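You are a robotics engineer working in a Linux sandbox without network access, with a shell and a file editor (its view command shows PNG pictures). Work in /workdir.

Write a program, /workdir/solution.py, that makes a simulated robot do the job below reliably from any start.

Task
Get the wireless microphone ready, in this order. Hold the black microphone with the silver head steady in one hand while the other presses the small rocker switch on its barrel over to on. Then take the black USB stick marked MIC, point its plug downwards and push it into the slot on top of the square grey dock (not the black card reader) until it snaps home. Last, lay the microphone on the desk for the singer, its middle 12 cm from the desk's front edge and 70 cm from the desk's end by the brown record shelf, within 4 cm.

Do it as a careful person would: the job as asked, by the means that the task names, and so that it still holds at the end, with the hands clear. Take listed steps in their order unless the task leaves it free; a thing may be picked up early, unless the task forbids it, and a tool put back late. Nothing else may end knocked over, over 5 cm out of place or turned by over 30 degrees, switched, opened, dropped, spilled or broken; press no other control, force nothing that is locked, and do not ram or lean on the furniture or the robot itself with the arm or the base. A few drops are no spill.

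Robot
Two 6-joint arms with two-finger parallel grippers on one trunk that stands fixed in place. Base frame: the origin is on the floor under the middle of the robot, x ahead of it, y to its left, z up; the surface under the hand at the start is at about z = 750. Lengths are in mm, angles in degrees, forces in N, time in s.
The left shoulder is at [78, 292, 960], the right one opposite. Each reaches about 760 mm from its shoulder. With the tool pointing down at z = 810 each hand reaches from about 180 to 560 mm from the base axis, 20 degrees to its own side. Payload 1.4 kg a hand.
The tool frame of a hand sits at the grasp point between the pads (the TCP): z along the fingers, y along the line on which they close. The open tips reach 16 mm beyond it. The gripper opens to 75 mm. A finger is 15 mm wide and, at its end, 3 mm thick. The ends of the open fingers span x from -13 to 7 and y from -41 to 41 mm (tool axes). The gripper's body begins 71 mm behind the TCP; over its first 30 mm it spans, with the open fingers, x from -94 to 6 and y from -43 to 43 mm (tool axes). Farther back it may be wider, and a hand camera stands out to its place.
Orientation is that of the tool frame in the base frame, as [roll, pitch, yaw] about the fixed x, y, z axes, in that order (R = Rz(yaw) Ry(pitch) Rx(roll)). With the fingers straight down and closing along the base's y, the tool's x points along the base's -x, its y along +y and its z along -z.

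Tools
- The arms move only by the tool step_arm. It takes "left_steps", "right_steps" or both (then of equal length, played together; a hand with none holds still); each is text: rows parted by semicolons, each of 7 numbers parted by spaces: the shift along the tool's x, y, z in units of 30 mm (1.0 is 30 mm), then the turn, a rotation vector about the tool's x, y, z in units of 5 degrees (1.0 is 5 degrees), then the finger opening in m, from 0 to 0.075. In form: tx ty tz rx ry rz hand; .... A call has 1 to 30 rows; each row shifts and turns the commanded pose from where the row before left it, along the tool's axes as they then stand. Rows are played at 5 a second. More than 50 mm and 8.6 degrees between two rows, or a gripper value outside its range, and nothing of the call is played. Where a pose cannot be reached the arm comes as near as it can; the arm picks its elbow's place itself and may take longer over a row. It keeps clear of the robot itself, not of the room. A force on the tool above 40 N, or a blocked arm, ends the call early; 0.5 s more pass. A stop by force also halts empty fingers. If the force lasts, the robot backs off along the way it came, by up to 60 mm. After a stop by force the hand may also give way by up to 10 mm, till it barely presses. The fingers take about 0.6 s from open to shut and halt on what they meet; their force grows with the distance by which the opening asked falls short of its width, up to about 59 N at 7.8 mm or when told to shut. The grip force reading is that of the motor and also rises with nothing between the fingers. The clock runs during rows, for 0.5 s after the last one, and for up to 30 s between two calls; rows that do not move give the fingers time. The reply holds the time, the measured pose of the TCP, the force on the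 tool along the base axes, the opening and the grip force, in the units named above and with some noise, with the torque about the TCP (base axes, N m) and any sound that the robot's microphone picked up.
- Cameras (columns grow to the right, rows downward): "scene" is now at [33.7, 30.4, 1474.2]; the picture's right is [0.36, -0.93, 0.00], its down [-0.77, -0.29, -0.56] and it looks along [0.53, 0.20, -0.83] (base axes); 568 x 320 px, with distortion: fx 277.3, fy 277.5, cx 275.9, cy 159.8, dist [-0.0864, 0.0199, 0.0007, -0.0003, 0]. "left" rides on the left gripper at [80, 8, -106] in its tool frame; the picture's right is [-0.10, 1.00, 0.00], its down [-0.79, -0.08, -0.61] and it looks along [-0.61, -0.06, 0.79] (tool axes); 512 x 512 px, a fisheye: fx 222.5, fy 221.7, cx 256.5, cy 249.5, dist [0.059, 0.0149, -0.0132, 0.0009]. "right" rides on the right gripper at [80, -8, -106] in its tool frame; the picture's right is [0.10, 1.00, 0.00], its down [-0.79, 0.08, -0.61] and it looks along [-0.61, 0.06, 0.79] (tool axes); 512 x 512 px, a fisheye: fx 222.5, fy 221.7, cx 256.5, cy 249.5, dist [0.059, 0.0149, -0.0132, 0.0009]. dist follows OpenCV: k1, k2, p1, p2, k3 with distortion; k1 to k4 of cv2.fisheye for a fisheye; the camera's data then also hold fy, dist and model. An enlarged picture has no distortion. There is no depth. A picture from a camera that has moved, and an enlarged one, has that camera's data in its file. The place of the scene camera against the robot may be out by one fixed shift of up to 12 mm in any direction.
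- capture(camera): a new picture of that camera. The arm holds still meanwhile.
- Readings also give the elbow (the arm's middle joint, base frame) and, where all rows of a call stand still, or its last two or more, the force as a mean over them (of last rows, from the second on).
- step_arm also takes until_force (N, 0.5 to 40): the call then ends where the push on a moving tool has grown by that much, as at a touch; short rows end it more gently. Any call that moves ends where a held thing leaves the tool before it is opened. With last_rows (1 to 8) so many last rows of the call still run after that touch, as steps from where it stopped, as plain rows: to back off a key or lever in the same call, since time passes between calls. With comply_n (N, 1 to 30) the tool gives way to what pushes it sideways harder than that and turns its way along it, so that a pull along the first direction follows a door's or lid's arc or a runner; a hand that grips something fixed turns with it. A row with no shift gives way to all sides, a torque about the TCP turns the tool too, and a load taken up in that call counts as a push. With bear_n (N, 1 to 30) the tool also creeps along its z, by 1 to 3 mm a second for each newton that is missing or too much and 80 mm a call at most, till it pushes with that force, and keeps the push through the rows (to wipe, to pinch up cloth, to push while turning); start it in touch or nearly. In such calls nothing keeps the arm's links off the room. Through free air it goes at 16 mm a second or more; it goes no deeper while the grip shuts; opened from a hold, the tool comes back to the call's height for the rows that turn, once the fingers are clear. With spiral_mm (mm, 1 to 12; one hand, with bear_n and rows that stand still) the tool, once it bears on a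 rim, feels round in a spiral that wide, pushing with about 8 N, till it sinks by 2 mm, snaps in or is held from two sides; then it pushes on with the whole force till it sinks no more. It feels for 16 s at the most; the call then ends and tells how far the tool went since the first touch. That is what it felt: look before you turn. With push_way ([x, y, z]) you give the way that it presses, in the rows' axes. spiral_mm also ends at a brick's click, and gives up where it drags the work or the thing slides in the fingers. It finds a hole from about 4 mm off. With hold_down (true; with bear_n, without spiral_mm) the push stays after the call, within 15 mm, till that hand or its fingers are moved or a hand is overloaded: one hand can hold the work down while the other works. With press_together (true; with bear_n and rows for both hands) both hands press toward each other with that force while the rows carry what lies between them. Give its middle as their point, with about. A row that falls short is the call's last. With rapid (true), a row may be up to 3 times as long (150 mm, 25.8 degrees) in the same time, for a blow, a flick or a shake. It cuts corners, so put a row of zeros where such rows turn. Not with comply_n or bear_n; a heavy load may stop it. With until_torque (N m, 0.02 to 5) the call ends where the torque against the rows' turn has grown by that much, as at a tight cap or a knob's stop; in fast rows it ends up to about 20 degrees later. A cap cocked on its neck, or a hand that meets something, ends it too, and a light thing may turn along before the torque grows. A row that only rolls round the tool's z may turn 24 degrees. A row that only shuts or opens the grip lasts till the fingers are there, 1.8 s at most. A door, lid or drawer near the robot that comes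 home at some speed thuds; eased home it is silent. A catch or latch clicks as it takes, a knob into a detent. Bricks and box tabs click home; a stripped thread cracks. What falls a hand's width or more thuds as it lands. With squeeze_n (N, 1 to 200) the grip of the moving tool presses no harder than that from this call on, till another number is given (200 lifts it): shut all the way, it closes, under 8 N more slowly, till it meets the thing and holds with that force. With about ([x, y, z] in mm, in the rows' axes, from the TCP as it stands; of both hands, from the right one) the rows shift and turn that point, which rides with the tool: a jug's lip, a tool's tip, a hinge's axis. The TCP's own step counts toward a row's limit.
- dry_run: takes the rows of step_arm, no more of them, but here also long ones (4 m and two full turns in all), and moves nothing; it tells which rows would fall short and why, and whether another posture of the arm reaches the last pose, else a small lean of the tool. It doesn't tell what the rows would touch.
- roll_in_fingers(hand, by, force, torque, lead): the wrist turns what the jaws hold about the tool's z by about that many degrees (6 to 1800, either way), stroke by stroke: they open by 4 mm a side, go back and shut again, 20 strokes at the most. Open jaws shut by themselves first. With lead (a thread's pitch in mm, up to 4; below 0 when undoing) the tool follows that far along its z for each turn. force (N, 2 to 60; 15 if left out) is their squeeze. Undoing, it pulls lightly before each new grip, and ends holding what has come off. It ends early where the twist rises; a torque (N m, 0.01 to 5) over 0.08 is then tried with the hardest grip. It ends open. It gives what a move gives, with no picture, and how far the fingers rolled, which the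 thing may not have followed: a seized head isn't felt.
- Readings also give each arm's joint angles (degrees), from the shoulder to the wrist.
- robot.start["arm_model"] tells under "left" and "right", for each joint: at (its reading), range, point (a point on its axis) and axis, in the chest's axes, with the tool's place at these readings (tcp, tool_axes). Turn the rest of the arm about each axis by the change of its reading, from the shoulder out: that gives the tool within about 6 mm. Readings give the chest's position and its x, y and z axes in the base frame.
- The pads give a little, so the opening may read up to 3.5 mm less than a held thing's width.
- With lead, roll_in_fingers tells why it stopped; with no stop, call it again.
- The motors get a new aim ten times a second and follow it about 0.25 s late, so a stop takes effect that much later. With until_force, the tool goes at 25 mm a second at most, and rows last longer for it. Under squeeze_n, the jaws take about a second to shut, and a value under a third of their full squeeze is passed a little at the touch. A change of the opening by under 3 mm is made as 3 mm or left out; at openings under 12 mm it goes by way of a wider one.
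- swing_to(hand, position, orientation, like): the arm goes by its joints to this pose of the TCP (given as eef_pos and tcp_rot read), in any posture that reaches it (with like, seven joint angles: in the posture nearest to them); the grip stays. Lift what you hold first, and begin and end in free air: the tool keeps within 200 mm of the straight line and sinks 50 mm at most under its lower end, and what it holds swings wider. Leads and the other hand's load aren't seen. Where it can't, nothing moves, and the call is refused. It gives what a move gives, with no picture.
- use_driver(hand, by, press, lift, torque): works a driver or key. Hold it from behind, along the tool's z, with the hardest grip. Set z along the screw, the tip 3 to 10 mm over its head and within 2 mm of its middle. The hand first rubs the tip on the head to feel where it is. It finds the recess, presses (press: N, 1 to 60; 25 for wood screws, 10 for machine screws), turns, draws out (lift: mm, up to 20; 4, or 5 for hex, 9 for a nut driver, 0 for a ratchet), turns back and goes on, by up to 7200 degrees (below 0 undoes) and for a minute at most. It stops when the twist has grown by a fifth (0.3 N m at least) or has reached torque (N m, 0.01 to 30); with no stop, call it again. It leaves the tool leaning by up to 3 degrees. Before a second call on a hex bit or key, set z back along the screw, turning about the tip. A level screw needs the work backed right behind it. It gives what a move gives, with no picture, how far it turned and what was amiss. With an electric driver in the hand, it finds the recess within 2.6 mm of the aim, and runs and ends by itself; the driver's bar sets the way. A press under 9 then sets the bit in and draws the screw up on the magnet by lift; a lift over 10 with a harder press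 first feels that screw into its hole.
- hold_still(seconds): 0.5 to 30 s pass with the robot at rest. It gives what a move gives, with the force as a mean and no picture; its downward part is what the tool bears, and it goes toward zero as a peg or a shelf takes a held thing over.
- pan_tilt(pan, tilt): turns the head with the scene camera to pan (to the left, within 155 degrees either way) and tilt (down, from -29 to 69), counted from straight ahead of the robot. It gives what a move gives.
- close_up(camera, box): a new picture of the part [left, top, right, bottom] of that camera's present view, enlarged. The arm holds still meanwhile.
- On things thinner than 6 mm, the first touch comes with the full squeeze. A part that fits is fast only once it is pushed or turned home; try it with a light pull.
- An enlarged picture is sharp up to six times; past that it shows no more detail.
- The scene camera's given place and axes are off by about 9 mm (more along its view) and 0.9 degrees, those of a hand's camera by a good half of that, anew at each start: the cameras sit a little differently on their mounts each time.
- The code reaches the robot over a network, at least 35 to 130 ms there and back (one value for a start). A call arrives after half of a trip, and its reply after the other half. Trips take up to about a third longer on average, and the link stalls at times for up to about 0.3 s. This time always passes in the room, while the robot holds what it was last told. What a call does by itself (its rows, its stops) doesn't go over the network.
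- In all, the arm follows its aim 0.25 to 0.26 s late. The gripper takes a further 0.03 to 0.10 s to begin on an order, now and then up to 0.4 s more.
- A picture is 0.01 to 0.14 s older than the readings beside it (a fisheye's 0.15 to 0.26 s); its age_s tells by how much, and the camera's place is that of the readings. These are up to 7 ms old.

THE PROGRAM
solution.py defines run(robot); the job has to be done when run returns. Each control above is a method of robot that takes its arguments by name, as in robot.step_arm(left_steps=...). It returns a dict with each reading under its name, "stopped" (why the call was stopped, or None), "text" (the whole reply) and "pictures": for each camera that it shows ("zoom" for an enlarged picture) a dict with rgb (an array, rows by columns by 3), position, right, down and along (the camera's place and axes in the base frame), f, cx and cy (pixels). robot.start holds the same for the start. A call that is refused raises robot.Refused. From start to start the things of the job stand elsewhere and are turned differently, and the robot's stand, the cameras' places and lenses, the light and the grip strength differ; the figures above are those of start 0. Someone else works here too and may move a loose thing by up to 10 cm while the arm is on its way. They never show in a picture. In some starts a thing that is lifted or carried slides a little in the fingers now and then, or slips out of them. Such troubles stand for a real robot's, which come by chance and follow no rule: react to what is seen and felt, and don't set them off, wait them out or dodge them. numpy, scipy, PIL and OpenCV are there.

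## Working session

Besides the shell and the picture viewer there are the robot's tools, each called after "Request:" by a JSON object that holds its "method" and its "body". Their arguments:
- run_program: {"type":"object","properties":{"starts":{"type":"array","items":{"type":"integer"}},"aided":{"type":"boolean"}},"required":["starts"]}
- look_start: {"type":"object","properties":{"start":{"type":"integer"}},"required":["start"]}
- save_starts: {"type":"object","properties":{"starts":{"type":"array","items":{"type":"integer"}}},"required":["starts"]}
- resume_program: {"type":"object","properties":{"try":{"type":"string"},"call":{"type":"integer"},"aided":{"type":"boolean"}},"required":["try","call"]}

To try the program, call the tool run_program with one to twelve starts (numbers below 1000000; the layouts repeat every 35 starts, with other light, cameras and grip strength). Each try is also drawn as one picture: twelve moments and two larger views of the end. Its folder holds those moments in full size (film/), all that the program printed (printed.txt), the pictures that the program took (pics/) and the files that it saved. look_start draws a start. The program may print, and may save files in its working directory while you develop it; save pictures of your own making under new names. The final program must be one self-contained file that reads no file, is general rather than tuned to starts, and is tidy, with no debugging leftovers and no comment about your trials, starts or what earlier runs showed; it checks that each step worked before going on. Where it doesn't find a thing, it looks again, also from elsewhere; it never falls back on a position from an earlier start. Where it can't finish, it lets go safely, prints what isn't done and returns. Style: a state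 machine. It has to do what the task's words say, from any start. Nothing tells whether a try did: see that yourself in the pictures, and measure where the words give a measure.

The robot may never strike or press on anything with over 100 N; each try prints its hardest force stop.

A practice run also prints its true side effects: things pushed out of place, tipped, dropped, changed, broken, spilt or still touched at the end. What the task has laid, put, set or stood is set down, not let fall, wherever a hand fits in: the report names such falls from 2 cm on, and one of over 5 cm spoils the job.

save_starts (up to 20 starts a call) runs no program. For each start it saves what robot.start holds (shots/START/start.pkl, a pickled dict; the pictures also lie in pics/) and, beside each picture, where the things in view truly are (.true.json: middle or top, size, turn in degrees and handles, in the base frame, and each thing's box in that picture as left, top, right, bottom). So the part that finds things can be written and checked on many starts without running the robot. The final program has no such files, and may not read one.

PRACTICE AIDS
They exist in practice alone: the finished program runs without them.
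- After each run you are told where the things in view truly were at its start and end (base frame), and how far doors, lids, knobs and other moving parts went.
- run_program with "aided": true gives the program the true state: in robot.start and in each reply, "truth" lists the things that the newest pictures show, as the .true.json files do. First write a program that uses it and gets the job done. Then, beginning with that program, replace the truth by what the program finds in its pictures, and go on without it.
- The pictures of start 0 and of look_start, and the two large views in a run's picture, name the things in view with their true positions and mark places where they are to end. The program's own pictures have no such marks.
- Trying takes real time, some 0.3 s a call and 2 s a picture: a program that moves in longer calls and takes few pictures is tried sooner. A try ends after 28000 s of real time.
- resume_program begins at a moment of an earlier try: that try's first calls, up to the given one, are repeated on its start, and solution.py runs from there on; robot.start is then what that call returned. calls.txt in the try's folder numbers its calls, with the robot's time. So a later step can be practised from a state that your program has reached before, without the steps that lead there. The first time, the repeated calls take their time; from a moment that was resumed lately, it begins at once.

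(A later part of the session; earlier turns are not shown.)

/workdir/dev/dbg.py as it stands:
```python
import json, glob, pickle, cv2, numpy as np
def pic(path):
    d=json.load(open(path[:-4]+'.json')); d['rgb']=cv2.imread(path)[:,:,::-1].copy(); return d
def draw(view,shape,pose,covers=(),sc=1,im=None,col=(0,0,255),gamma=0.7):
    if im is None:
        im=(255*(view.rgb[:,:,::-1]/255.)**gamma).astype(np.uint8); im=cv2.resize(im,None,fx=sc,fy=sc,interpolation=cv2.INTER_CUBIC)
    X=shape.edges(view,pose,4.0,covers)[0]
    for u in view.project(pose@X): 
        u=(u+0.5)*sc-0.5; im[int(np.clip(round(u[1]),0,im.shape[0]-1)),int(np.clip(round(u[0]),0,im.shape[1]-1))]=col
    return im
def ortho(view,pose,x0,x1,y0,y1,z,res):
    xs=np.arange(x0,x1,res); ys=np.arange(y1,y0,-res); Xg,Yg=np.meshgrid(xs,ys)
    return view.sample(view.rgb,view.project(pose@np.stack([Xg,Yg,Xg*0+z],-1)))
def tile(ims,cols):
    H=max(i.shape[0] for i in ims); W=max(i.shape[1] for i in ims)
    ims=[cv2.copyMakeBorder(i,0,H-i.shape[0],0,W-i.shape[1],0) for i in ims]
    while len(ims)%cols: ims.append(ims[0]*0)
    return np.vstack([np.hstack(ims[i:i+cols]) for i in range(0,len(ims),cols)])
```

```bash
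cd /workdir && cat src/p6*.py | head -420
```

```text
# ---------------------------------------------------------------- the job

HEAD_POSES = (3, 54), (-10, 50), (14, 58)
MOST_SETBACKS = 12


class Job:
    """The state machine: each state is a method that does its step, checks it and names the next state."""

    def __init__(self, robot):
        self.link = Link(robot)
        self.left, self.right = Arm(self.link, "left"), Arm(self.link, "right")
        self.mic = Thing("microphone", MIC, MIC_BODY)
        self.stick = Thing("MIC stick", STICK, STICK_BODY)
        self.dock = Thing("dock", DOCK, DOCK_BODY)
        self.desk = self.clutter = self.right_grip = self.press = self.corner = None
        self.switched = self.plugged = self.laid = False
        self.setbacks = self.blind_looks = self.presses = self.entries = self.layings = 0
        self.laying_bias = np.zeros(3)

    # ---- helpers

    def obstacles(self, *but):
        """All that is in the way, but for these things and arms and what the arms hold."""
        but += tuple(arm.thing for arm in but if isinstance(arm, Arm))
        parts = [part for part in (self.mic, self.stick, self.dock, self.left, self.right) if part not in but]
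        return sum((part.balls() for part in parts), self.clutter or Balls())

    def park(self, arm):
        if arm.reading.gap_to(PARKED[arm.side])[0] > 20:
            arm.travel(PARKED[arm.side].moved(arm.shift, arm.turn), self.obstacles(arm))

    def find(self, thing, finder, whole, places, margin):
        best = 0.45
        for place in places:
            pose, score = finder(View(self.link.enlarge("scene", whole, place[None], margin)), place)
            say("find", thing.name, place, round(score, 2), pose and (pose.p, round(bearing(pose.R[:, 0])), round(roll_of(pose))))
            if score > best:
                thing.place, best = pose, score
            if best > 0.6:
                break
        if best == 0.45:
            self.blind_looks += 1
            raise Setback(f"the {thing.name} is not in sight")

    def pick(self, arm, thing, grip, opening, widths, height=30):
        goal = thing.pose @ grip
        arm.asked_opening = opening
        arm.travel(goal.moved((height + 45) * UP), self.obstacles(arm))
        arm.sight(thing, 50, 4)
        arm.move(goal.moved(height * UP), tries=2)
        arm.sight(thing, 12, 1)
        arm.move(goal.moved(18 * UP), step=10, tries=2)
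        arm.touch_down(goal)
        say("touched", arm.shift, arm.turn, arm.pose @ TIP - goal @ TIP)
        arm.fingers(0)
        if not widths[0] < arm.opening < widths[1]:
            raise Setback(f"the {arm.side} hand has missed the {thing.name}")
        arm.take(thing)

    def set_down(self, arm, place, opening):
        """The desk takes the weight before the fingers open, and they open a little at first: round things roll."""
        goal = place @ arm.grip.inv()
        arm.move(goal.moved(10 * UP), step=6, tries=2)
        arm.move(goal, step=3, within=3, tries=2)
        resting, loaded, arm.lead = arm.joints(goal), arm.lead, np.zeros(6)
        arm.way[:] = 0
        arm.send([tool_at(arm.side, resting + lead) for lead in np.linspace(loaded, arm.lead, 5)])
        arm.thing.place = place
        arm.release(arm.opening + 4)
        arm.fingers(opening)
        arm.move(arm.pose.moved(70 * UP), within=15)

    def see_switch(self, doubt):
        """The right hand takes its bearings from the held microphone and its switch; tells by how much the switch
        looks more on than off."""
        left, right, mic = self.left, self.right, self.mic
        right.sight(mic, doubt, doubt / 8)
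        view = right.look((mic.pose @ SWITCH)[None], 30)
        (off, off_fit), (on, on_fit) = (find_switch(view, mic.pose, state, range(-40, 41, 10)) for state in (SWITCH_OFF, SWITCH_ON))
        if max(on_fit, off_fit) > 0.65:
            seen = on if on_fit > off_fit else off
            left.hold = left.hold @ Pose(R=turn(roll_of(mic.pose.inv() @ seen) * AHEAD))
            right.shift += mic.pose @ SWITCH - seen @ SWITCH
            return on_fit - off_fit
        return 0.0

    def over_switch(self, height):
        aside = (0, -2, 2)[self.presses % 3]
        return self.press.moved(self.mic.pose @ (PRESS_POINT + (aside, 0, height)) - self.press @ FINGER_END)

    def plug_in_dock(self):
        return self.dock.pose.inv() @ (self.stick.pose @ PLUG)

    def bear_down(self, steps):
        """Leads the stick through poses on the dock, each with a push into it."""
        right = self.right
        push = right.push(right.hold @ PLUG, -self.dock.pose.R[:, 2])
        right.follow([right.joints(self.dock.pose @ stick @ right.hold.inv()) for stick, _ in steps], [force * push for _, force in steps])
        say("plug", self.plug_in_dock(), SEATED.way_to(self.dock.pose.inv() @ self.stick.pose)[1], right.shift)

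    def see_plug(self):
        """Where the plug is against the slot."""
        self.right.sight(self.dock, 8, 1)
        say("seen", self.plug_in_dock())
        return self.plug_in_dock()

    # ---- states

    def clear_hands(self):
        for arm in (self.right, self.left):
            if arm.pose.p[2] < DESK + 200:
                arm.move(arm.pose.moved((-30, 0, 70)), within=20)
            self.park(arm)
        return self.survey

    def survey(self):
        pan, tilt = HEAD_POSES[self.blind_looks % len(HEAD_POSES)]
        self.link.call("pan_tilt", pan=pan, tilt=tilt)
        self.link.call("hold_still", seconds=0.6)
        whole = View(self.link.call("capture", camera="scene")["pictures"]["scene"])
        desk = Desk(whole, self.desk and self.desk.corner)
        if not self.right.thing:
            self.find(self.mic, find_mic, whole, desk.spots(180, 34, 3), 100)
        if not self.plugged:
            self.find(self.dock, find_dock, whole, desk.spots(66, 66, 5, grey=True), 70)
        if self.right.thing:
            return self.aim_stick
        if not self.plugged:
            self.find(self.stick, find_stick, whole, desk.spots(50, 18, 8), 40)
        self.desk, self.clutter = desk, desk.clutter(self.mic.balls() + self.dock.balls() + self.stick.balls())
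        say("goal", desk.corner @ SINGERS_PLACE)
        if self.plugged:
            return self.check_place
        return self.take_stick if self.switched else self.gauge_cameras

    def gauge_cameras(self):
        for arm in (self.right, self.left):
            if arm.lens_shift is None:
                spot = self.desk.corner @ SINGERS_PLACE
                side = heading(bearing(SHOULDERS[arm.side] - spot))
                arm.asked_opening = 50
                arm.travel(leaning(-UP, side, 10, TIP, spot + 80 * side + 80 * UP), self.obstacles(arm))
                arm.gauge_camera()
                self.park(arm)
        return self.take_mic

    def take_mic(self):
        left, mic, obstacles = self.left, self.mic, self.obstacles(self.mic, self.left)
        grips = [(room_for("left", 60, obstacles, mic.pose @ mic_grip(lean)), lean) for lean in (45, 30, 15, 0)]
        room, lean = max(grips, key=lambda item: min(item[0], 10) + item[1] / 30)
        say("mic grips", grips)
        if room < 0:
            raise Setback("the left hand does not reach the microphone")
        self.pick(left, mic, mic_grip(lean), 60, (27, 37), 65)
        left.move(lifted(mic.place) @ left.grip.inv(), step=6, tries=3)
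        return self.lay_mic if self.plugged else self.offer_mic

    def offer_mic(self):
        left, right = self.left, self.right
        offered, self.press = plan_press(self.mic.place, left.hold, self.desk, self.obstacles(left, right))
        left.move(offered @ left.hold.inv(), step=12, tries=3)
        left.relax()
        right.asked_opening = 0
        right.travel(self.press.moved(60 * UP), self.obstacles(right))
        right.sight(self.mic, 70, 5)
        self.switched = self.see_switch(30) > 0.1
        return self.return_mic if self.switched else self.press_switch

    def press_switch(self):
        left, right = self.left, self.right
        for doubt, height in ((20, 25), (10, 9)):
            right.move(self.over_switch(height), step=6, tries=3)
            self.see_switch(doubt)
        right.trim(FINGER_END, self.over_switch(6) @ FINGER_END, 1.2, tries=4)
        say("tip", self.mic.pose.inv() @ (right.pose @ FINGER_END) - PRESS_POINT)
        right.follow([right.joints(self.over_switch(height)) for height in (4, 2, 0, -1)])
        holding, touching, outward = joints_for("left", left.aim), joints_for("right", right.aim), self.mic.pose.R[:, 2]

        def squeeze(*forces):
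            """Both hands share the push, and the left one rises by what the microphone gives in its pads."""
            self.link.play({right: [tool_at("right", touching + force * right.push(FINGER_END, -outward)) for force in forces],
                            left: [tool_at("left", holding + force * left.push(left.hold @ PRESS_POINT, outward)).moved(3 * force * UP)
                                   for force in forces]})

        self.link.sounds = ""
        for force in (0.8, 1.5, 2.2, 3.0, 3.8):
            squeeze(force, force)
            if "click" in self.link.sounds:
                break
        tr(self, f"pressed {force}", "right")
        squeeze(force / 2, 0)
        right.move(self.over_switch(25), step=8, tries=2)
        self.switched = self.see_switch(30) > (-0.08 if "click" in self.link.sounds else 0.1)
        self.presses += 1
        if not self.switched and self.presses % 3 == 0:
            raise Setback("the switch has not gone over")
        return self.return_mic if self.switched else self.press_switch

    def return_mic(self):
        left, right = self.left, self.right
        right.move(right.pose.moved(50 * UP), within=15)
        right.forget_bearings()
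        self.park(right)
        self.put_back(left)
        return self.survey

    def put_back(self, arm):
        place = plan_rest(arm.thing, self.obstacles(arm))
        raised = (lifted(place) if arm.thing is self.mic else place).moved(12 * UP)
        arm.move(arm.pose.moved(12 * UP), step=6, tries=1)
        arm.travel(raised @ arm.grip.inv(), self.obstacles(arm))
        self.set_down(arm, place, 60 if arm.thing is self.mic else 40)
        self.park(arm)

    def take_stick(self):
        stick, obstacles = self.stick, self.obstacles(self.stick, self.left, self.right)
        up = round(roll_of(stick.pose) / 90) * 90
        up = 180 if up == -180 else up
        widths = (4, 12) if up % 180 else (14, 22)
        _, side, lean = plan_insertion(self.dock.pose, obstacles, up)[0]
        self.right_grip = tail_grip(side, lean)
        taker, grip = (self.right, desk_grip(up, 1, STEEP - 90, -5)) if side == up else (self.left, desk_grip(up, -1, 5, 4))
        say("insertion", _, side, lean, "room", room_for(taker.side, 40, obstacles, stick.pose @ grip))
        if room_for(taker.side, 40, obstacles, stick.pose @ grip) > 8:
            self.pick(taker, stick, grip, 40, widths)
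            taker.move(taker.pose.moved(30 * UP), step=10, within=8)
            return self.aim_stick if taker is self.right else self.hand_over
        moves = []
        for arm in (self.left, self.right):
            for camera in (-1, 1):
                room, hold = max(((room_for(arm.side, 40, obstacles, stick.pose @ hold) - lean / 9, hold) for lean in (0, 15, 30)
                                  for hold in [desk_grip(up, camera, lean, -6)]), key=lambda item: item[0])
                if room > 0:
                    merit, pose = plan_move(stick.pose, arm.side, hold, (taker.side, grip), self.desk, obstacles)
                    moves.append((min(room, merit), arm, hold, pose))
        if not moves:
            raise Setback("neither hand reaches the MIC stick")
        _, arm, hold, pose = max(moves, key=lambda move: move[0])
        say("move stick", _, arm.side, stick.pose.way_to(pose))
        self.pick(arm, stick, hold, 40, widths)
        arm.move(arm.pose.moved(15 * UP), step=8, within=6)
        arm.travel(pose.moved(15 * UP) @ arm.grip.inv(), self.obstacles(arm))
        self.set_down(arm, pose, 40)
        self.park(arm)
        return self.survey

    def hand_over(self):
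        left, right, stick = self.left, self.right, self.stick
        offered = plan_handover(left.hold.inv(), self.right_grip, self.desk, self.obstacles(left, right))
        left.travel(offered @ left.hold.inv(), self.obstacles(left))
        left.relax()
        left.gauge_hold(6)
        right.asked_opening = 36
        goal = stick.pose @ self.right_grip
        right.travel(goal.moved(-70 * goal.R[:, 2]), self.obstacles(right))
        for doubt, back in ((50, 30), (12, 0)):
            peek(left, stick, right)
            right.sight(stick, doubt, doubt / 12)
            right.move(goal.moved(-back * goal.R[:, 2]), step=8, within=2.5, tries=3)
        peek(left, stick, right)
        right.fingers(0)
        if right.opening < 4:
            raise Setback("the right hand has missed the MIC stick")
        right.take(stick)
        left.release(40)
        left.move(left.pose.moved(-60 * left.pose.R[:, 2]), within=15)
        self.park(left)
        return self.aim_stick

    def aim_stick(self):
        right, dock = self.right, self.dock
        right.gauge_hold(10)
        right.travel(dock.pose @ SEATED.moved(67 * UP) @ right.hold.inv(), self.obstacles(right))
        right.sight(dock, 50, 5)
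        right.move(dock.pose @ SEATED.moved(37 * UP) @ right.hold.inv(), step=8, tries=2)
        right.sight(dock, 12, 1.5)
        right.gauge_hold(6)
        return self.enter_slot

    def enter_slot(self):
        """A corner of the tilted plug is drawn over the dock till it drops into the slot."""
        right, dock = self.right, self.dock
        corners = plan_corners(dock.pose, right.hold, self.obstacles(right, dock))
        corner = self.corner = corners[self.entries // 2 % len(corners)]
        say("corners", *corners)
        self.entries += 1
        start = corner * (-4, -3, 0)
        right.move(dock.pose @ entering(corner, 1, start + 9 * UP) @ right.hold.inv(), step=5, within=3, tries=2)
        right.gauge_hold(3)
        if np.linalg.norm((self.see_plug() - start)[:2]) > 2:
            right.move(dock.pose @ entering(corner, 1, start + 7 * UP) @ right.hold.inv(), step=3, tries=1)
            self.see_plug()
        self.bear_down([(entering(corner, 1, start + height * UP), force) for height, force in ((5, 0), (3, 0), (2, 0.1), (1, 0.5), (0, 0.8))])
        for drag in range(5):
            plug = self.see_plug()
            if plug[2] < 0.3:
                return self.straighten
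            if drag == 4 or (plug * corner).max() > 4.5:
                return self.withdraw_plug
            pull = (corner * (2 + 2 * drag) + np.clip(-plug, -6, 6) * (1, 1, 0)) * (0.2 if plug[2] > 2.6 else 1)
            self.bear_down([(entering(corner, 1, plug + share * pull - 2.5 * UP), 1 + 0.1 * drag) for share in (0.4, 0.7, 0.85, 1)])

    def withdraw_plug(self):
        right = self.right
        right.move(right.pose.moved(-(12 - self.plug_in_dock()[2]) * self.stick.pose.R[:, 0]), step=3, tries=3)
        if self.entries % 6 == 0:
            raise Setback("the plug does not go into the slot")
        right.sight(self.dock, 15, 2)
        return self.enter_slot

    def straighten(self):
        """The corner is kept against the slot's walls while the stick comes upright and sinks."""
        place = self.plug_in_dock()
        for shares in np.linspace(11 / 12, 0, 12).reshape(3, 4):
            place[2] = self.plug_in_dock()[2] - 1
            self.bear_down([(entering(self.corner, share, place + 3 * share * self.corner), 1.3) for share in shares])
        self.bear_down([(entering(self.corner, 0, self.plug_in_dock()), force) for force in (2, 2.5, 3)])
        self.right.sight(self.dock, 12, 2)
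        say("upright", self.plug_in_dock())
        return self.push_home if self.plug_in_dock()[2] < -2 else self.withdraw_plug

    def push_home(self):
        """Each push rises and falls within one call, so that the soft arm is never left straining."""
        self.link.sounds = ""
        upright = entering(self.corner, 0, self.plug_in_dock())
        for peak in (10, 12, 14, 15):
            self.bear_down([(upright, 2 + share * (peak - 2)) for share in (0.25, 0.5, 0.7, 0.85, 1, 1, 0.7, 0.4, 0.15, 0)])
            if "snap" in self.link.sounds:
                break
        self.bear_down([(entering(self.corner, 0, self.plug_in_dock()), force) for force in (1, 0.5)])
        return self.leave_stick if "snap" in self.link.sounds else self.withdraw_plug

    def leave_stick(self):
        right = self.right
        right.relax()
        self.plugged, self.stick.place = True, self.dock.pose @ SEATED
        right.release(36)
        right.move(right.pose.moved(-25 * right.pose.R[:, 2] + 45 * UP), step=8, within=15)
        peek(right, self.stick, right)
        right.forget_bearings()
        self.park(right)
        return self.survey

    def check_place(self):
        miss = (self.desk.corner @ SINGERS_PLACE - self.mic.pose.p) * [1, 1, 0]
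        say("miss", miss)
        self.laid = self.layings > 0 and np.linalg.norm(miss) < 10 + 5 * self.layings
        if self.laid or self.layings > 4:
            return None
        if self.layings and np.linalg.norm(miss) < 40:
            self.laying_bias += 0.7 * miss
        return self.take_mic

    def lay_mic(self):
        left, obstacles = self.left, self.obstacles(self.left)
        place = plan_laying(self.mic.place, left.grip, self.desk.corner @ SINGERS_PLACE + self.laying_bias, self.desk, obstacles)
        left.travel(lifted(place) @ left.grip.inv(), obstacles)
        self.set_down(left, place, 60)
        self.layings += 1
        self.park(left)
        return self.survey

    def recover(self):
        """Frees the hands, but for a stick in the right one, which waits low over the desk; then looks again."""
        left, right = self.left, self.right
        for arm in (right, left):
            if arm.thing and arm.opening < 3:
                arm.release(0)
            if not arm.thing:
                arm.lead[:] = 0
                if arm.pose.p[2] < DESK + 200:
                    if arm.opening > 3:
                        arm.fingers(max(arm.asked_opening, min(arm.opening + 25, 75)))
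                    arm.move(arm.pose.moved(-30 * arm.pose.R[:, 2] + 35 * UP), within=20, tries=2)
                arm.forget_bearings()
                self.park(arm)
        if left.thing:
            self.put_back(left)
        if right.thing:
            side = heading(bearing(SHOULDERS["right"] - self.desk.corner @ WAITING_PLACE))
            right.move(right.pose.moved(30 * UP), within=20)
            right.travel(leaning(-UP, side, 25, right.hold @ PLUG, self.desk.corner @ WAITING_PLACE), self.obstacles(right))
            right.forget_bearings()
        return self.survey if self.setbacks <= MOST_SETBACKS else self.give_up

    def give_up(self):
        right = self.right
        if right.thing:
            right.move(right.pose.moved((DESK + 3 - (self.stick.pose @ PLUG)[2]) * UP), step=5, tries=2)
            right.release(40)
            right.move(right.pose.moved(70 * UP), within=20)
            self.park(right)
        return None


def run(robot):
    job = Job(robot)
    state = job.clear_hands
    while state and job.setbacks < MOST_SETBACKS + 4:
        try:
            state = state()
        except Setback as setback:
            print(f"{state.__name__}: {setback}")
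            job.setbacks += 1
            state = job.recover
    for done, step in ((job.switched, "switch the microphone on"), (job.plugged, "plug the MIC stick into the dock"),
                       (job.laid, "lay the microphone at the singer's place")):
        print("done:" if done else "NOT done:", step)
```

```bash
cd /workdir && cat src/p2*.py src/p3*.py
```

```text
# ---------------------------------------------------------------- fitting shapes to pictures

# How a part stands out from its surround, as (layer of the view, sense).
DARK, LIGHT, EITHER, BLACK, BY_BLACK = (0, 1), (0, -1), (0, 0), (1, 1), (1, 0)


class View:
    """A picture with its camera, whose given place is corrected by a pose."""

    def __init__(self, picture, correction=Pose()):
        self.rgb = picture["rgb"]
        self.eye = correction @ picture["position"]
        self.axes = np.array([picture["right"], picture["down"], picture["along"]], float) @ correction.R.T
        self.focal = np.array([picture["f"], picture.get("fy", picture["f"])])
        self.centre = np.array([picture["cx"], picture["cy"]])
        self.model, self.dist = picture.get("model"), picture.get("dist")
        self.grey = self.rgb.astype(np.float32).mean(axis=2)
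        self.level = cv2.GaussianBlur(np.sqrt(self.grey + 4), (0, 0), 0.8)
        self.layers = self.level, self.unshadowed()

    def unshadowed(self):
        """A layer in which only black things are dark: shadows keep the desk's warm hue."""
        hue = cv2.GaussianBlur(np.log((self.rgb[..., 0] + np.float32(3)) / (self.rgb[..., 2] + np.float32(3))), (0, 0), 1.5)
        dim, lit = np.percentile(self.level, [30, 85])
        desk = np.median(hue[self.level >= lit])
        warm = 2 + 3 * (hue - desk) / np.clip(desk - np.percentile(hue[self.level <= dim], 15), 0.12, 0.3)
        return 1.5 * cv2.GaussianBlur(np.clip(np.maximum(warm, 3 * self.level / lit - 1.9), 0, 1), (0, 0), 0.6)

    def project(self, points):
        q = (np.asarray(points, float) - self.eye) @ self.axes.T
        r = np.maximum(np.hypot(q[..., 0], q[..., 1]), 1e-9)
        if self.model == "fisheye":
            t = np.arctan2(r, q[..., 2])
            bent = t * np.polyval([*self.dist[::-1], 1], t * t)
        else:
            bent = r / np.maximum(q[..., 2], 1e-3)
            if self.model:
                bent = bent * np.polyval([self.dist[1], self.dist[0], 1], bent * bent)
        return q[..., :2] * (bent / r)[..., None] * self.focal + self.centre

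    def ray(self, uv):
        """The line of sight through a pixel of an enlarged picture."""
        return unit(np.append((uv - self.centre) / self.focal, 1.0) @ self.axes)

    def at_height(self, point, height):
        """Where the line of sight through a point meets that height."""
        return self.eye + (point - self.eye) * (height - self.eye[2]) / (point[2] - self.eye[2])

    def sample(self, image, uv):
        uv = np.asarray(uv, np.float32)
        flat = uv.reshape(-1, uv.shape[-2], 2)
        out = cv2.remap(image, flat[..., 0], flat[..., 1], cv2.INTER_LINEAR, borderMode=cv2.BORDER_REPLICATE)
        return out.reshape(uv.shape[:-1] + image.shape[2:])

    def shows(self, uv, margin=2):
        size = np.array(self.grey.shape[::-1])
        return np.all((uv >= margin) & (uv <= size - 1 - margin), axis=-1)

    def pixels_per_mm(self, point):
        return self.focal[0] / max((point - self.eye) @ self.axes[2], 30.0)


def rounded_box(low, high, radius=0.0):
    """Points whose hull is a box with rounded edges."""
    low, high = np.array(low, float), np.array(high, float)
    a, b = np.meshgrid(np.radians(np.linspace(0, 90, 5)), np.radians(np.linspace(0, 90, 5)))
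    octant = np.stack([np.cos(a) * np.cos(b), np.sin(a) * np.cos(b), np.sin(b)], -1).reshape(-1, 3)
    signs = np.array([[x, y, z] for x in (-1, 1) for y in (-1, 1) for z in (-1, 1)])
    reach = (high - low) / 2 - radius + radius * octant
    return np.unique(((low + high) / 2 + signs[:, None] * reach).reshape(-1, 3), axis=0)


def inside(uv, polygon, margin=0.0):
    """Which pixels lie in a convex polygon that has been widened by the margin."""
    side = unit(np.roll(polygon, -1, 0) - polygon)
    gap = uv[:, None] - polygon
    return np.all(gap[..., 0] * side[:, 1] - gap[..., 1] * side[:, 0] < margin, axis=1)


def hull(view, points):
    uv = view.project(points)
    order = cv2.convexHull(uv.astype(np.float32), returnPoints=False)[:, 0]
    return order, uv[order]


def trace(points, uv, spacing):
    """Even samples along a closed line, with their outward normals in the picture."""
    points, uv = np.vstack([points, points[:1]]), np.vstack([uv, uv[:1]])
    step = np.diff(uv, axis=0)
    length = np.hypot(*step.T) + 1e-9
    run = np.concatenate([[0], np.cumsum(length)])
    at = np.arange(spacing / 2, run[-1], spacing)
    k = np.searchsorted(run, at) - 1
    part = ((at - run[k]) / length[k])[:, None]
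    sense = np.sign(np.sum(uv[:-1, 0] * uv[1:, 1] - uv[1:, 0] * uv[:-1, 1]))
    normal = sense * step[k, ::-1] * [1, -1] / length[k, None]
    return points[k] * (1 - part) + points[k + 1] * part, normal


class Shape:
    """Convex solids and printed marks, each with its tone. A solid without a tone only hides the others."""

    def __init__(self, solids, marks=()):
        self.solids, self.marks = solids, marks

    def edges(self, view, pose, spacing, covers=()):
        hulls = [hull(view, pose @ points) for points, _ in self.solids]
        found = []
        for i, ((points, tone), (order, uv)) in enumerate(zip(self.solids, hulls)):
            if tone is None:
                continue
            X, normal = trace(points[order], uv, spacing)
            at = view.project(pose @ X)
            free = np.ones(len(X), bool)
            for j, (_, other) in enumerate(hulls):
                if j != i:
                    free &= ~inside(at, other, 1.0)
            found.append((X[free], normal[free], np.tile(tone, (free.sum(), 1))))
        for line, outward, tone in self.marks:
            X, normal = trace(line, view.project(pose @ line), spacing)
            free = np.sum(unit(pose.inv() @ view.eye - X) * outward(X), axis=1) > 0.15
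            found.append((X[free], normal[free], np.tile(tone, (free.sum(), 1))))
        X, normal, tone = (np.concatenate(column) for column in zip(*found))
        at = view.project(pose @ X)
        free = np.ones(len(X), bool)
        for cover in covers:
            free &= ~inside(at, hull(view, cover)[1], 4.0)
        return X[free], normal[free], tone[free]


def rises(view, uv, normal, tone, steps, span):
    """How much the picture changes in the expected sense over a span of steps along the samples' normals."""
    across, layer, sense = uv[:, None] + steps[:, None] * normal[:, None], tone[:, :1], tone[:, 1:]
    profile = np.choose(layer, [view.sample(image, across) for image in view.layers])
    change = profile[:, span:] - profile[:, :-span]
    return np.where(sense, change * sense, np.abs(change))


def nearest_edges(view, uv, normal, tone, reach):
    """For each sample: how far along its normal the best edge lies, and how strong that is."""
    s = np.arange(-reach - 1.5, reach + 1.6, 0.5)
    slope = rises(view, uv, normal, tone, s, 4) / 2
    s, left, mid, right = s[3:-3], slope[:, :-2], slope[:, 1:-1], slope[:, 2:]
    merit = np.sqrt(np.maximum(mid, 0)) * np.exp(-0.5 * (s / reach) ** 2) * ((mid >= left) & (mid > right))
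    rows, k = np.arange(len(uv)), merit.argmax(axis=1)
    left, mid, right = left[rows, k], mid[rows, k], right[rows, k]
    fine = 0.25 * (left - right) / np.minimum(left - 2 * mid + right, -1e-6)
    return s[k] + np.clip(fine, -0.5, 0.5), np.where(merit[rows, k] > 0, mid, 0)


def refine(view, shape, pose, guess, spread, covers=(), reaches=(2, 1.4, 1, 0.7, 0.5)):
    """Fits the shape's edges to the picture. spread: how far the guess may be off along and about its axes."""
    prior = np.kron(np.eye(2), guess.R.T) / np.array(spread, float)[:, None]
    for reach in np.maximum(2, np.array(reaches) * view.pixels_per_mm(pose.p)):
        X, normal, tone = shape.edges(view, pose, 4.0, covers)
        uv = view.project(pose @ X)
        X, uv, normal, tone = (column[view.shows(uv)] for column in (X, uv, normal, tone))
        if len(X) < 12:
            return pose, 0.0
        gap, strength = nearest_edges(view, uv, normal, tone, reach)
        slope = np.column_stack([
            np.sum((view.project(pose.moved(d[:3], d[3:]) @ X) - uv) * normal, axis=1) / 0.01
            for d in 0.01 * np.eye(6)])
        trust = np.clip(strength / 0.4, 0, 1)
        off, step = np.concatenate(guess.way_to(pose)), np.zeros(6)
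        for width in (reach, reach / 2, reach / 3, reach / 4):
            weight = trust / (1 + ((gap - slope @ step) / width) ** 2) ** 2 / max(4.0, reach ** 2)
            system = slope.T @ (slope * weight[:, None]) + prior.T @ prior
            step = np.linalg.solve(system, slope.T @ (gap * weight) - prior.T @ prior @ off)
        pose = pose.moved(step[:3], step[3:])
    change = rises(view, view.project(pose @ X), normal, tone, np.array([-reach, reach]), 1)
    return pose, float(np.mean(np.tanh(change / 0.6)))


def search(view, shape, guesses, radius, covers=(), keep=3, grain=1.2):
    """Slides each guess over the picture by up to radius (mm); gives the poses whose edges agree best."""
    density = view.pixels_per_mm(np.mean([guess.p for guess in guesses], axis=0))
    scale = min(1.0, 1 / (grain * density))
    r = int(radius * density * scale) + 1
    fields = []
    for image in view.layers:
        small = cv2.GaussianBlur(cv2.resize(image, None, fx=scale, fy=scale, interpolation=cv2.INTER_AREA), (0, 0), 1)
        slopes = np.gradient(small)
        fields.append([np.pad(slope / (np.hypot(*slopes) + 0.25), 2 * r) for slope in slopes])
    found = []
    for guess in guesses:
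        X, normal, tone = shape.edges(view, guess, 2.5 / scale, covers)
        corners = np.rint((view.project(guess @ X) + 0.5) * scale - 0.5).astype(int) + r
        total = np.zeros((2 * r + 1, 2 * r + 1), np.float32)
        for (u, v), (nu, nv), (layer, sense) in zip(corners, normal.astype(np.float32), tone.tolist()):
            down, right = fields[layer]
            if 0 <= u < right.shape[1] - 2 * r and 0 <= v < right.shape[0] - 2 * r:
                window = np.s_[v:v + 2 * r + 1, u:u + 2 * r + 1]
                agree = nu * right[window] + nv * down[window]
                total += agree * sense if sense else np.abs(agree)
        v, u = np.unravel_index(total.argmax(), total.shape)
        sight = view.ray(view.project(guess.p) + (np.array([u, v]) - r) / scale)
        place = view.eye + sight * np.linalg.norm(guess.p - view.eye)
        found.append((total.max() / max(len(X), 1), Pose(place, guess.R)))
    return [pose for _, pose in sorted(found, key=lambda item: -item[0])[:keep]]


def locate(view, shape, guess, spread, radius, covers=(), tries=14):
    """The pose near the guess that fits the picture best, and the share of its edges that were found. Each band of
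    distances from the camera gets its own try."""
    dice = np.random.default_rng(0)
    best, score = guess, -1.0
    for share in (1.0, 0.4, 0.15):
        centre, reach = best, radius * share
        for band in np.linspace(-reach, reach, tries * max(2, int(reach / 6))).reshape(-1, tries):
            turns = dice.uniform(-1.7, 1.7, (tries, 3)) * spread[3:] * share @ guess.R.T
            guesses = [centre.moved(depth * unit(centre.p - view.eye), by) for depth, by in zip(band, turns)]
            start, = search(view, shape, guesses, reach + 2, covers, keep=1, grain=max(0.7, reach / 40))
            pose, fit = refine(view, shape, start, guess, spread, covers)
            if fit > score:
                best, score = pose, fit
    return best, score


def recognise(view, shape, guesses, spread, radius):
    """The same from many guesses at a thing on the desk, whose height is known."""
    starts = search(view, shape, guesses, radius)
    fits = [locate(view, shape, Pose(view.at_height(start.p, guesses[0].p[2]), start.R), spread, radius / 3, tries=6)
            for start in starts]
    return max(fits, key=lambda fit: fit[1])


# ---------------------------------------------------------------- the things

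def lathe(*profile):
    """Points of a round body about the x axis, from (x, radius) pairs."""
    return np.array([(x, *r * heading(a)[:2]) for x, r in profile for a in range(0, 360, 10)])


def printed(corners, height, tone):
    return np.array([(x, y, height) for x, y in corners]), lambda points: UP, tone


def oblong(left, right, low, high):
    return [(left, low), (right, low), (right, high), (left, high)]


def arc(x, half_x, half_y, first, last):
    return [(x + half_x * heading(a)[0], half_y * heading(a)[1]) for a in np.linspace(first, last, 17)]


# The microphone: x runs to its head, z to its switch.
MIC = Shape([(lathe((-97.5, 13), (-96.8, 14.5), (-95, 15.1), (6, 17.1)), BLACK), (lathe((5, 17.1), (45.5, 21.2)), BLACK),
             (lathe((45.5, 22.4), (50, 25.6), (82, 25.6), (99, 16), (102.5, 8)), None)],
            [(lathe((45.5, 21.2)), lambda points: unit(points * [0, 1, 1]), BY_BLACK)] * 2)
MIC_BODY = Balls.along(((-84, 0, 0, 16), (40, 0, 0, 21), 10), ((62, 0, 0, 26), (74, 0, 0, 26), 2))
SWITCH = np.array([-21.5, 0.0, 19.0])
PRESS_POINT = np.array([-15.5, 0.0, 22.0])


def rocker(angle):
    """The switch as it stands out of the barrel."""
    top = Pose((-21.5, 0, 15.8), turn(angle * LEFT)) @ [(x, y, 5.2) for x, y in oblong(-8, 8, -4.3, 4.3)]
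    foot = [(x, y, 16.4) for x, y in oblong(-29.8, -13.2, -4.5, 4.5)]
    return Shape([(np.vstack([top, foot]), EITHER)], [(top, lambda points: UP, EITHER)])


SWITCH_OFF, SWITCH_ON = rocker(-10), rocker(10)

# The stick: x runs to its plug, z out of its label.
LETTER_M = [(5.5, 4.6), (3.7, 4.6), (3.7, -3.1), (1.7, 4.6), (0.2, 4.6), (-1.9, -3.1), (-1.9, 4.6), (-3.6, 4.6),
            (-3.6, -4.6), (-0.9, -4.6), (0.9, 2.1), (2.8, -4.6), (5.5, -4.6)]
LETTER_C = arc(-13, -4.75, 4.85, 32, 328) + arc(-13, -2.6, 3.05, 328, 32)
STICK = Shape([(rounded_box([-27, -9.5, -4.5], [15, 9.5, 4.5], 1.5), DARK), (rounded_box([14, -6, -2.25], [27, 6, 2.25]), DARK)],
              [printed(letter, 4.6, LIGHT) for letter in (LETTER_M, oblong(-7.25, -5.35, -4.6, 4.6), LETTER_C)])
STICK_BODY = Balls.along(((-20, 0, 0, 10), (20, 0, 0, 10), 5))

# The dock: its origin is the slot, y runs to its back, away from the words "label to back".
WORDS = [oblong(left, right, -23.1, -19.5) for left, right in ((-19.4, -5.3), (-2.7, 2.8), (5.3, 19.2))]
DOCK = Shape([(rounded_box([-35, -35, -27.5], [35, 35, 0], 5.7), DARK)],
             [printed(oblong(-6.4, 6.4, -2.6, 2.6), 0, DARK)] + [printed(word, 0, LIGHT) for word in WORDS])
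SEAMS = [(flat((0, 0, 0), yaw) @ [(35, y, z) for y, z in oblong(-29, 29, -19.8, -18.4)], lambda points, yaw=yaw: heading(yaw), DARK)
         for yaw in (0, 90, 180, 270)]
DOCK_CLOSE = Shape([(DOCK.solids[0][0], EITHER)], DOCK.marks + DOCK.marks[:1] * 3 + SEAMS)
DOCK_LAMP = np.array([20.2, 17.5, 0.0])
DOCK_BODY = Balls.along(*[((-23, y, -13, 14), (23, y, -13, 14), 4) for y in (-23, -8, 8, 23)])


def mic_lying(place, yaw, roll=0.0):
    return flat((place[0], place[1], DESK + 21.5), yaw) @ Pose(R=turn(-4 * LEFT) @ turn(roll * AHEAD))


def stick_lying(place, yaw, roll=0):
    return flat((place[0], place[1], DESK + (9.5 if roll % 180 else 4.5)), yaw) @ Pose(R=turn(roll * AHEAD))


def roll_of(pose):
    return np.degrees(np.arctan2(pose.R[2, 1], pose.R[2, 2]))


def patch(view, pose, left, right, low, high, height):
    """The colours on an oblong of a thing."""
    x, y = np.meshgrid(np.linspace(left, right, 24), np.linspace(low, high, 8))
    points = np.stack([x, y, np.full_like(x, height)], axis=-1)
    return view.sample(view.rgb, view.project(pose @ points)).reshape(-1, 3).astype(float)


def is_lit(view, lamp):
    """Whether there is a spot within a few millimetres of this place that outshines its surround."""
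    size = view.pixels_per_mm(lamp)
    u, v = np.meshgrid(*[np.linspace(-9, 9, 37)] * 2)
    glow = view.sample(cv2.GaussianBlur(view.grey, (0, 0), 0.3 * size), view.project(lamp) + size * np.stack([u, v], axis=-1))
    return glow[np.hypot(u, v) < 5].max() > max(170, 1.7 * np.median(glow))


def find_switch(view, mic, state, rolls):
    """The microphone, slid and rolled by one of these angles to where its switch is seen; and how well that fits."""
    guesses = [mic @ Pose(R=turn(roll * AHEAD)) for roll in rolls]
    guesses = [guess for guess in guesses if guess.R[:, 2] @ unit(view.eye - guess @ SWITCH) > 0]
    fits = [refine(view, state, start, guess, (4, 1, 1, 4, 0.3, 0.3), reaches=(1, 0.7, 0.5))
            for guess in guesses for start in search(view, state, [guess], 4, grain=0.4)]
    return max(fits, key=lambda fit: fit[1], default=(mic, 0.0))


def find_mic(view, place):
    """Only a black barrel with a lighter head counts."""
    guesses = [mic_lying(view.at_height(place, DESK + 21.5), yaw) for yaw in range(0, 360, 8)]
    mic, score = recognise(view, MIC, guesses, (20, 20, 20, 0.1, 1.5, 4), 70)
    mic = Pose(view.at_height(mic.p, DESK + 21.5), mic.R)
    barrel, head = (np.percentile(patch(view, mic, *span, -8, 8, 0), share) for span, share in (((-90, 30), 80), ((58, 88), 50)))
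    return mic, score if barrel < min(0.8 * head, 0.45 * np.percentile(view.grey, 70)) else 0.0


def find_stick(view, place):
    """Only a black stick counts, and only one with the right label unless that faces away."""
    best, score = None, 0.0
    for roll in (0, 180, 90, -90):
        guesses = [stick_lying(place, yaw, roll) for yaw in range(0, 360, 10)]
        stick, fit = recognise(view, STICK, guesses, (20, 20, 15, 1, 1, 5), 18) if abs(roll) != 90 else \
            recognise(view, STICK, guesses, (20, 15, 20, 1, 5, 1), 18)
        top = patch(view, flat(stick.p, bearing(stick.R[:, 0])), -24, 12, -3, 3, guesses[0].p[2] - DESK).max(axis=1)
        lettered = np.ptp(np.percentile(top, [15, 85])) > 0.2 * np.median(view.grey)
        if np.percentile(top, 15) < 0.42 * np.median(view.grey) and lettered == (roll == 0) and fit > score:
            best, score = stick_lying(view.at_height(stick.p, guesses[0].p[2]), bearing(stick.R[:, 0]), roll), fit
        if score > 0.75:
            break
    return best, score


def find_dock(view, place):
    """Only a box with words beside its slot counts, and not a black one."""
    guesses = [flat(view.at_height(place, DESK + 18) + 11 * UP, yaw) for yaw in range(0, 360, 10)]
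    dock, score = recognise(view, DOCK, guesses, (20, 20, 15, 8, 8, 5), 35)
    turned = [dock @ flat((0, 0, 0), yaw) for yaw in (0, 90, 180, 270)]
    dock = max(turned, key=lambda pose: np.ptp(np.percentile(patch(view, pose, -18, 18, -24, -19, 0).sum(axis=1), [20, 90])))
    dock, score = locate(view, DOCK, dock, (20, 20, 15, 8, 8, 5), 4)
    black = np.median(patch(view, dock, -20, 20, 6, 26, 0)) < 0.25 * np.percentile(view.grey, 70)
    height = DESK + 27.5 * dock.R[2, 2] + 33 * np.abs(dock.R[2, :2]).sum()
    return Pose(view.at_height(dock.p, height), dock.R), 0.0 if black else score


# ---------------------------------------------------------------- the desk, from the head's camera

def disc(mm, cell):
    return cv2.getStructuringElement(cv2.MORPH_ELLIPSE, (int(mm / cell) | 1,) * 2)


class Desk:
    """The desk's top as seen from above: its corner by the shelf, and what is dark on it."""

    CELL = 3.0

    def __init__(self, view, corner=None):
        x, y = np.meshgrid(np.arange(100, 1300, self.CELL), np.arange(-700, 800, self.CELL), indexing="ij")
        self.grid = np.stack([x, y, np.full_like(x, DESK)], axis=-1)
        uv = view.project(self.grid)
        shown = view.shows(uv)
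        self.corner = corner or self.find_corner(np.log(view.sample(view.grey, uv) + 25), shown)
        light = view.sample(view.rgb, uv).max(axis=2).astype(np.float32)
        bare = cv2.blur(cv2.morphologyEx(light, cv2.MORPH_CLOSE, np.ones((41, 41))), (9, 9))
        self.on_top = shown & (self.margin(self.grid) > 4)
        self.darkness = np.clip(1 - light / np.maximum(bare, 1), 0, 1) * self.on_top
        self.black = (light < 0.33 * np.percentile(light[self.on_top], 70)) & self.on_top

    def find_corner(self, level, shown):
        """The corner's frame: x runs along the front edge away from the shelf's end, y into the desk."""
        slope = np.stack(np.gradient(cv2.GaussianBlur(level, (0, 0), 1.2)), axis=-1)
        strong = shown & (np.hypot(slope[..., 0], slope[..., 1]) > 0.02)
        places, slope = self.grid[strong][:, :2], slope[strong]

        def brightest_step(angles, chosen):
            lines = []
            for angle in angles:
                normal = heading(angle)[:2]
                rise = slope[chosen] @ normal
                rise = np.clip(rise, 0, 0.2) * (rise > 0.95 * np.hypot(*slope[chosen].T))
                votes = np.convolve(np.bincount((places[chosen] @ normal + 2000).astype(int), rise, 4000), np.hanning(11), "same")
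                lines.append((votes.max(), angle, votes.argmax() - 1999.5))
            return max(lines)[1:]

        inward, front = brightest_step(np.arange(-80, 10, 0.5), np.hypot(*places.T) < 1000)
        depth = places @ heading(inward)[:2] - front
        along, end = brightest_step(np.arange(-3, 3.1, 0.5) + inward - 90, (depth > 10) & (depth < 350))
        corner = np.linalg.solve([heading(inward)[:2], heading(along)[:2]], [front, end])
        return flat((*corner, DESK), inward - 90)

    def margin(self, points):
        """How far points lie inside the front edge and the end."""
        return (self.corner.inv() @ points)[..., :2].min(axis=-1)

    def spots(self, length, width, count, grey=False):
        """The places within reach that look most like a black or grey oblong of that size."""
        near = np.s_[:250, 60:410]
        grid, likeness = self.grid[near], self.darkness[near]
        if grey:
            likeness = np.exp(-((likeness - 0.6) / 0.13) ** 2)
        u, v = np.mgrid[-36:37, -36:37] * self.CELL
        merit = np.zeros_like(likeness)
        for c, s, _ in map(heading, range(0, 180, 12)):
            beyond = np.maximum(np.abs(u * c + v * s) - length / 2, np.abs(v * c - u * s) - width / 2)
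            body, ring = beyond < 0, (beyond > 4) & (beyond < 16)
            merit = np.maximum(merit, cv2.filter2D(likeness, -1, np.float32(body / body.sum() - 0.7 * ring / ring.sum())))
        merit *= self.on_top[near]
        for _ in range(count):
            place = grid.reshape(-1, 3)[merit.argmax()]
            yield place
            merit[np.linalg.norm(grid - place, axis=-1) < length * 0.6] = 0

    def clutter(self, known):
        """Black things other than the known ones, as balls; wide ones count as taller."""
        found = Balls()
        for width, radius, stride in ((24, 13, 4), (130, 38, 10)):
            core = cv2.erode(cv2.morphologyEx(self.black.astype(np.uint8), cv2.MORPH_OPEN, disc(width, self.CELL)),
                             disc(1.5 * radius, self.CELL))
            centres = self.grid[::stride, ::stride][core[::stride, ::stride] > 0] + radius * UP
            centres = centres[(cdist(centres, known.centres) - known.radii).min(axis=1) > 16]
            found += Balls(centres, np.full(len(centres), radius))
        return found
```

```bash
cd /workdir && cat dev/debug.py dev/brief.sh dev/sheet.py dev/ed.py dev/lib.py && ls runs/039_start3 | head -30
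```

```text
# ================================================================ debug hooks (dev only)
import pickle, time
np.set_printoptions(precision=1, suppress=True, linewidth=200)
FITS, SHEET = [], []
def _name(shape): return {id(S.solids[0]):n for S,n in ((MIC,'mic'),(STICK,'stick'),(DOCK,'dock'),(SWITCH_OFF,'off'),(SWITCH_ON,'on'))}.get(id(shape.solids[0]),'other')
def _pic(v): return dict(rgb=v.rgb,position=v.eye,right=v.axes[0],down=v.axes[1],along=v.axes[2],f=v.focal[0],cx=v.centre[0],cy=v.centre[1])
def note(view,shape,pose,score,guess=None,covers=(),spread=None,radius=None):
    im=(255*(view.rgb[:,:,::-1]/255.)**0.7).astype(np.uint8)
    for u in view.project(pose@shape.edges(view,pose,4.0,covers)[0]):
        if view.shows(u): im[int(round(u[1])),int(round(u[0]))]=(0,0,255)
    cv2.putText(im,f'{len(FITS)} {_name(shape)} {score:.2f} t{LINK[0].readings["t"]:.0f}',(4,20),0,0.7,(255,255,0),2)
    cv2.imwrite(f'fit{len(FITS):02d}.png',im)
    g=guess or pose
    FITS.append(dict(name=_name(shape),pic=_pic(view),pose=(pose.p,pose.R),guess=(g.p,g.R),covers=list(covers),spread=spread,radius=radius,score=score,t=LINK[0].readings['t'],readings={k:v for k,v in LINK[0].readings.items() if k not in('pictures','truth','arm_model')}))
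    if guess is not None: LOG.write(f'   fit {len(FITS)-1} {_name(shape)} {score:.2f} {guess.way_to(pose)[0]} {guess.way_to(pose)[1]}\n')
LOG=open('log.txt','w',buffering=1); LINK=[None]
_locate,_find_switch=locate,find_switch
def locate(view,shape,guess,spread,radius,covers=(),**k):
    pose,score=_locate(view,shape,guess,spread,radius,covers,**k)
    if view.rgb.shape[0]==512: note(view,shape,pose,score,guess,covers,spread,radius)
    return pose,score
def find_switch(view,mic,state,rolls):
    r=_find_switch(view,mic,state,rolls); note(view,state,*r,mic); return r
_call=Link.call
def _logged(self,control,**a):
    LINK[0]=self; r=_call(self,control,**a); self.count=getattr(self,'count',0)+1
    if 'truth' in r: self.truth={**getattr(self,'truth',{}),**{t['name']:t for t in r['truth']}}
    seen=self.__dict__.setdefault('seen',{})
    for t in r.get('truth',()):
        if t['name'] in('wireless microphone','microphone receiver','usb dock') and np.linalg.norm(np.array(t['centre'])-seen.get(t['name'],0))>(4 if t['name']=='usb dock' else 8):
            seen[t['name']]=np.array(t['centre']); LOG.write(f"   T {t['name'].split()[-1]} {[int(x) for x in t['centre']]} yaw {t['yaw']} tilt {t.get('tilt')}\n")
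    if 'left_eef_pos' in r and control!='hold_still':
        std=('eef_pos','tcp_rot','ft_force','moment','_opening','finger_force','joint angles','elbow','chest','head pan','joints allow','mean force')
        extra=[l for l in r['text'].split('\n') if not any(k in l[:30] for k in std) and not l.startswith('t:')]
        h='left' if 'left_steps' in a else 'right'; o={k:v for k,v in a.items() if 'steps' not in k}
        LOG.write(f"{self.count} {r['t']:.1f} {h[0]} n{a.get(h+'_steps','').count(';')+1} {o or ''} {r[h+'_eef_pos']} {r[h+'_tcp_rot']} F{r[h+'_ft_force']} o{r[h+'_opening']}/{r[h+'_finger_force']} {extra or ''}\n")
    return r
Link.call=_logged
def tr(job,tag,cam='left'):
    link=job.link
    if 'truth' not in link.robot.start: return
    link.call('capture',camera=cam); t=link.truth; m,s=t['wireless microphone'],t.get('microphone switch'); a=s['axis']; p=job.mic.pose
    say(tag,'true',m['centre'],'tilt',m['tilt'],'roll',round(np.degrees(np.arcsin(a[2]/np.linalg.norm(a)))),'yaw',round(bearing(a))-90,'sw',s['centre'],s['now'],'| believed',p.p,'pitch',round(np.degrees(np.arcsin(p.R[2,0]))),'roll',round(roll_of(p)),'yaw',round(bearing(p.R[:,0])),'sw',p@SWITCH)
def peek(eye,thing,other):
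    eye.link.call("hold_still", seconds=0.5)
    v=eye.look(np.array([thing.pose.p, other.pose @ TIP]), 35); note(v, Shape([(p, DARK) for p in finger_outlines(other.opening)]+thing.shape.solids[:0]), other.pose, 0)
def say(*a): LOG.write('# '+' '.join(str(x) for x in a)+'\n')
_G=globals(); SNAPS=[0]
class _P(pickle.Pickler):
    def persistent_id(self,o):
        if o is self.robot: return 'robot'
        if isinstance(o,(type,Shape,Balls)):
            for k,v in _G.items():
                if v is o and k[0]!='_' and k not in('Rotation',): return k
class _U(pickle.Unpickler):
    def persistent_load(self,k): return self.robot if k=='robot' else _G[k]
def _wrap(name):
    f=getattr(Job,name)
    def g(self):
        if not (RESUME and SNAPS[0]==0):
            with open(f'snap{SNAPS[0]}.pkl','wb') as fh: p=_P(fh); p.robot=self.link.robot; p.dump((self,name))
        LOG.write(f'== snap {SNAPS[0]} {name} call {getattr(self.link,"count",0)} t {self.link.readings["t"]}\n'); SNAPS[0]+=1
        try: return f(self)
        except Setback as e: LOG.write(f'!! {name}: {e}\n'); raise
    g.__name__=name; setattr(Job,name,g)
RESUME=globals().get('RESUME')
if 'Job' in _G:
    _names=[n for n in Job.__dict__ if n[0]!='_']
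    for _n in _names[_names.index('clear_hands'):]:
        if Job.__dict__[_n].__code__.co_argcount==1: _wrap(_n)
    if RESUME:
        def _init(self,robot):
            with open(RESUME,'rb') as fh: u=_U(fh); u.robot=robot; job,name=u.load()
            self.__dict__.update(job.__dict__); self.link.readings=robot.start if 'left_eef_pos' in robot.start else self.link.readings; LINK[0]=self.link
            self.clear_hands=lambda: (self.__dict__.pop('clear_hands'),getattr(self,globals().get('GOTO') or name))[1]
        Job.__init__=_init
_run=run
def run(robot):
    try: _run(robot)
    finally: pickle.dump(FITS,open('fits.pkl','wb'))
#!/bin/bash
# brief.sh RUN: states with their weakest fits, setbacks and key notes
cd /workdir; for R in $(ls -d runs/$1*); do echo "--- $R"; python3 - $R <<'PY'
import sys,re
out=[];cur=None
for l in open(sys.argv[1]+'/log.txt'):
    l=re.sub(r'\s+',' ',l.strip()).replace('[ ','[').replace(' ]',']')
    if l.startswith('=='):
        w=l.split(); out.append(f'\n{w[2]}:{w[3]}@{w[5]}')
    elif l.startswith('fit'):
        w=l.split(); out.append(f' {w[1]}{w[2][:2]}{w[3][1:]}')
    elif l.startswith('!!'): out.append(' '+l[:150])
    elif l.startswith(('# insertion','# move','# miss','# upright','# pressed')): out.append(' <'+l[2:75]+'>')
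    elif l.startswith('# find'): out.append(' f'+l.split(']')[1].split()[0])
print(''.join(out).replace('\n',' | '))
PY
done
import sys,glob,cv2,numpy as np
from dbg import tile
run=glob.glob(f'/workdir/runs/{sys.argv[1]}*')[0]; cols=int(sys.argv[2]); sc=float(sys.argv[3])
fs=[f'{run}/fit{int(k):02d}.png' for k in sys.argv[4:]] or sorted(glob.glob(run+'/fit*.png'))
cv2.imwrite('/workdir/dev/v.png',tile([cv2.resize(cv2.imread(f),None,fx=sc,fy=sc,interpolation=cv2.INTER_AREA) for f in fs],cols))
import glob
def sub(part,old,new):
    path=glob.glob(f'/workdir/src/p{part}*.py')[0] if isinstance(part,int) else part
    s=open(path).read(); assert s.count(old)==1,(path,old,s.count(old)); open(path,'w').write(s.replace(old,new))
def between(part,first,last,new):
    path=glob.glob(f'/workdir/src/p{part}*.py')[0] if isinstance(part,int) else part
    s=open(path).read(); a=s.index(first); b=s.index(last,a+1) if last else len(s); open(path,'w').write(s[:a]+new+s[b:])
import glob,sys
for _f in sorted(glob.glob('/workdir/src/p*.py')): exec(compile(open(_f).read(),_f,'exec'))
np.set_printoptions(precision=1,suppress=True,linewidth=200)
calls.txt
film
film.png
fit00.png
fit01.png
fit02.png
fit03.png
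fit04.png
fit05.png
fit06.png
fit07.png
fit08.png
fit09.png
fit10.png
fit100.png
fit101.png
fit102.png
fit103.png
fit104.png
fit105.png
fit106.png
fit11.png
fit12.png
fit13.png
fit14.png
fit15.png
fit16.png
fit17.png
fit18.png
fit19.png
```

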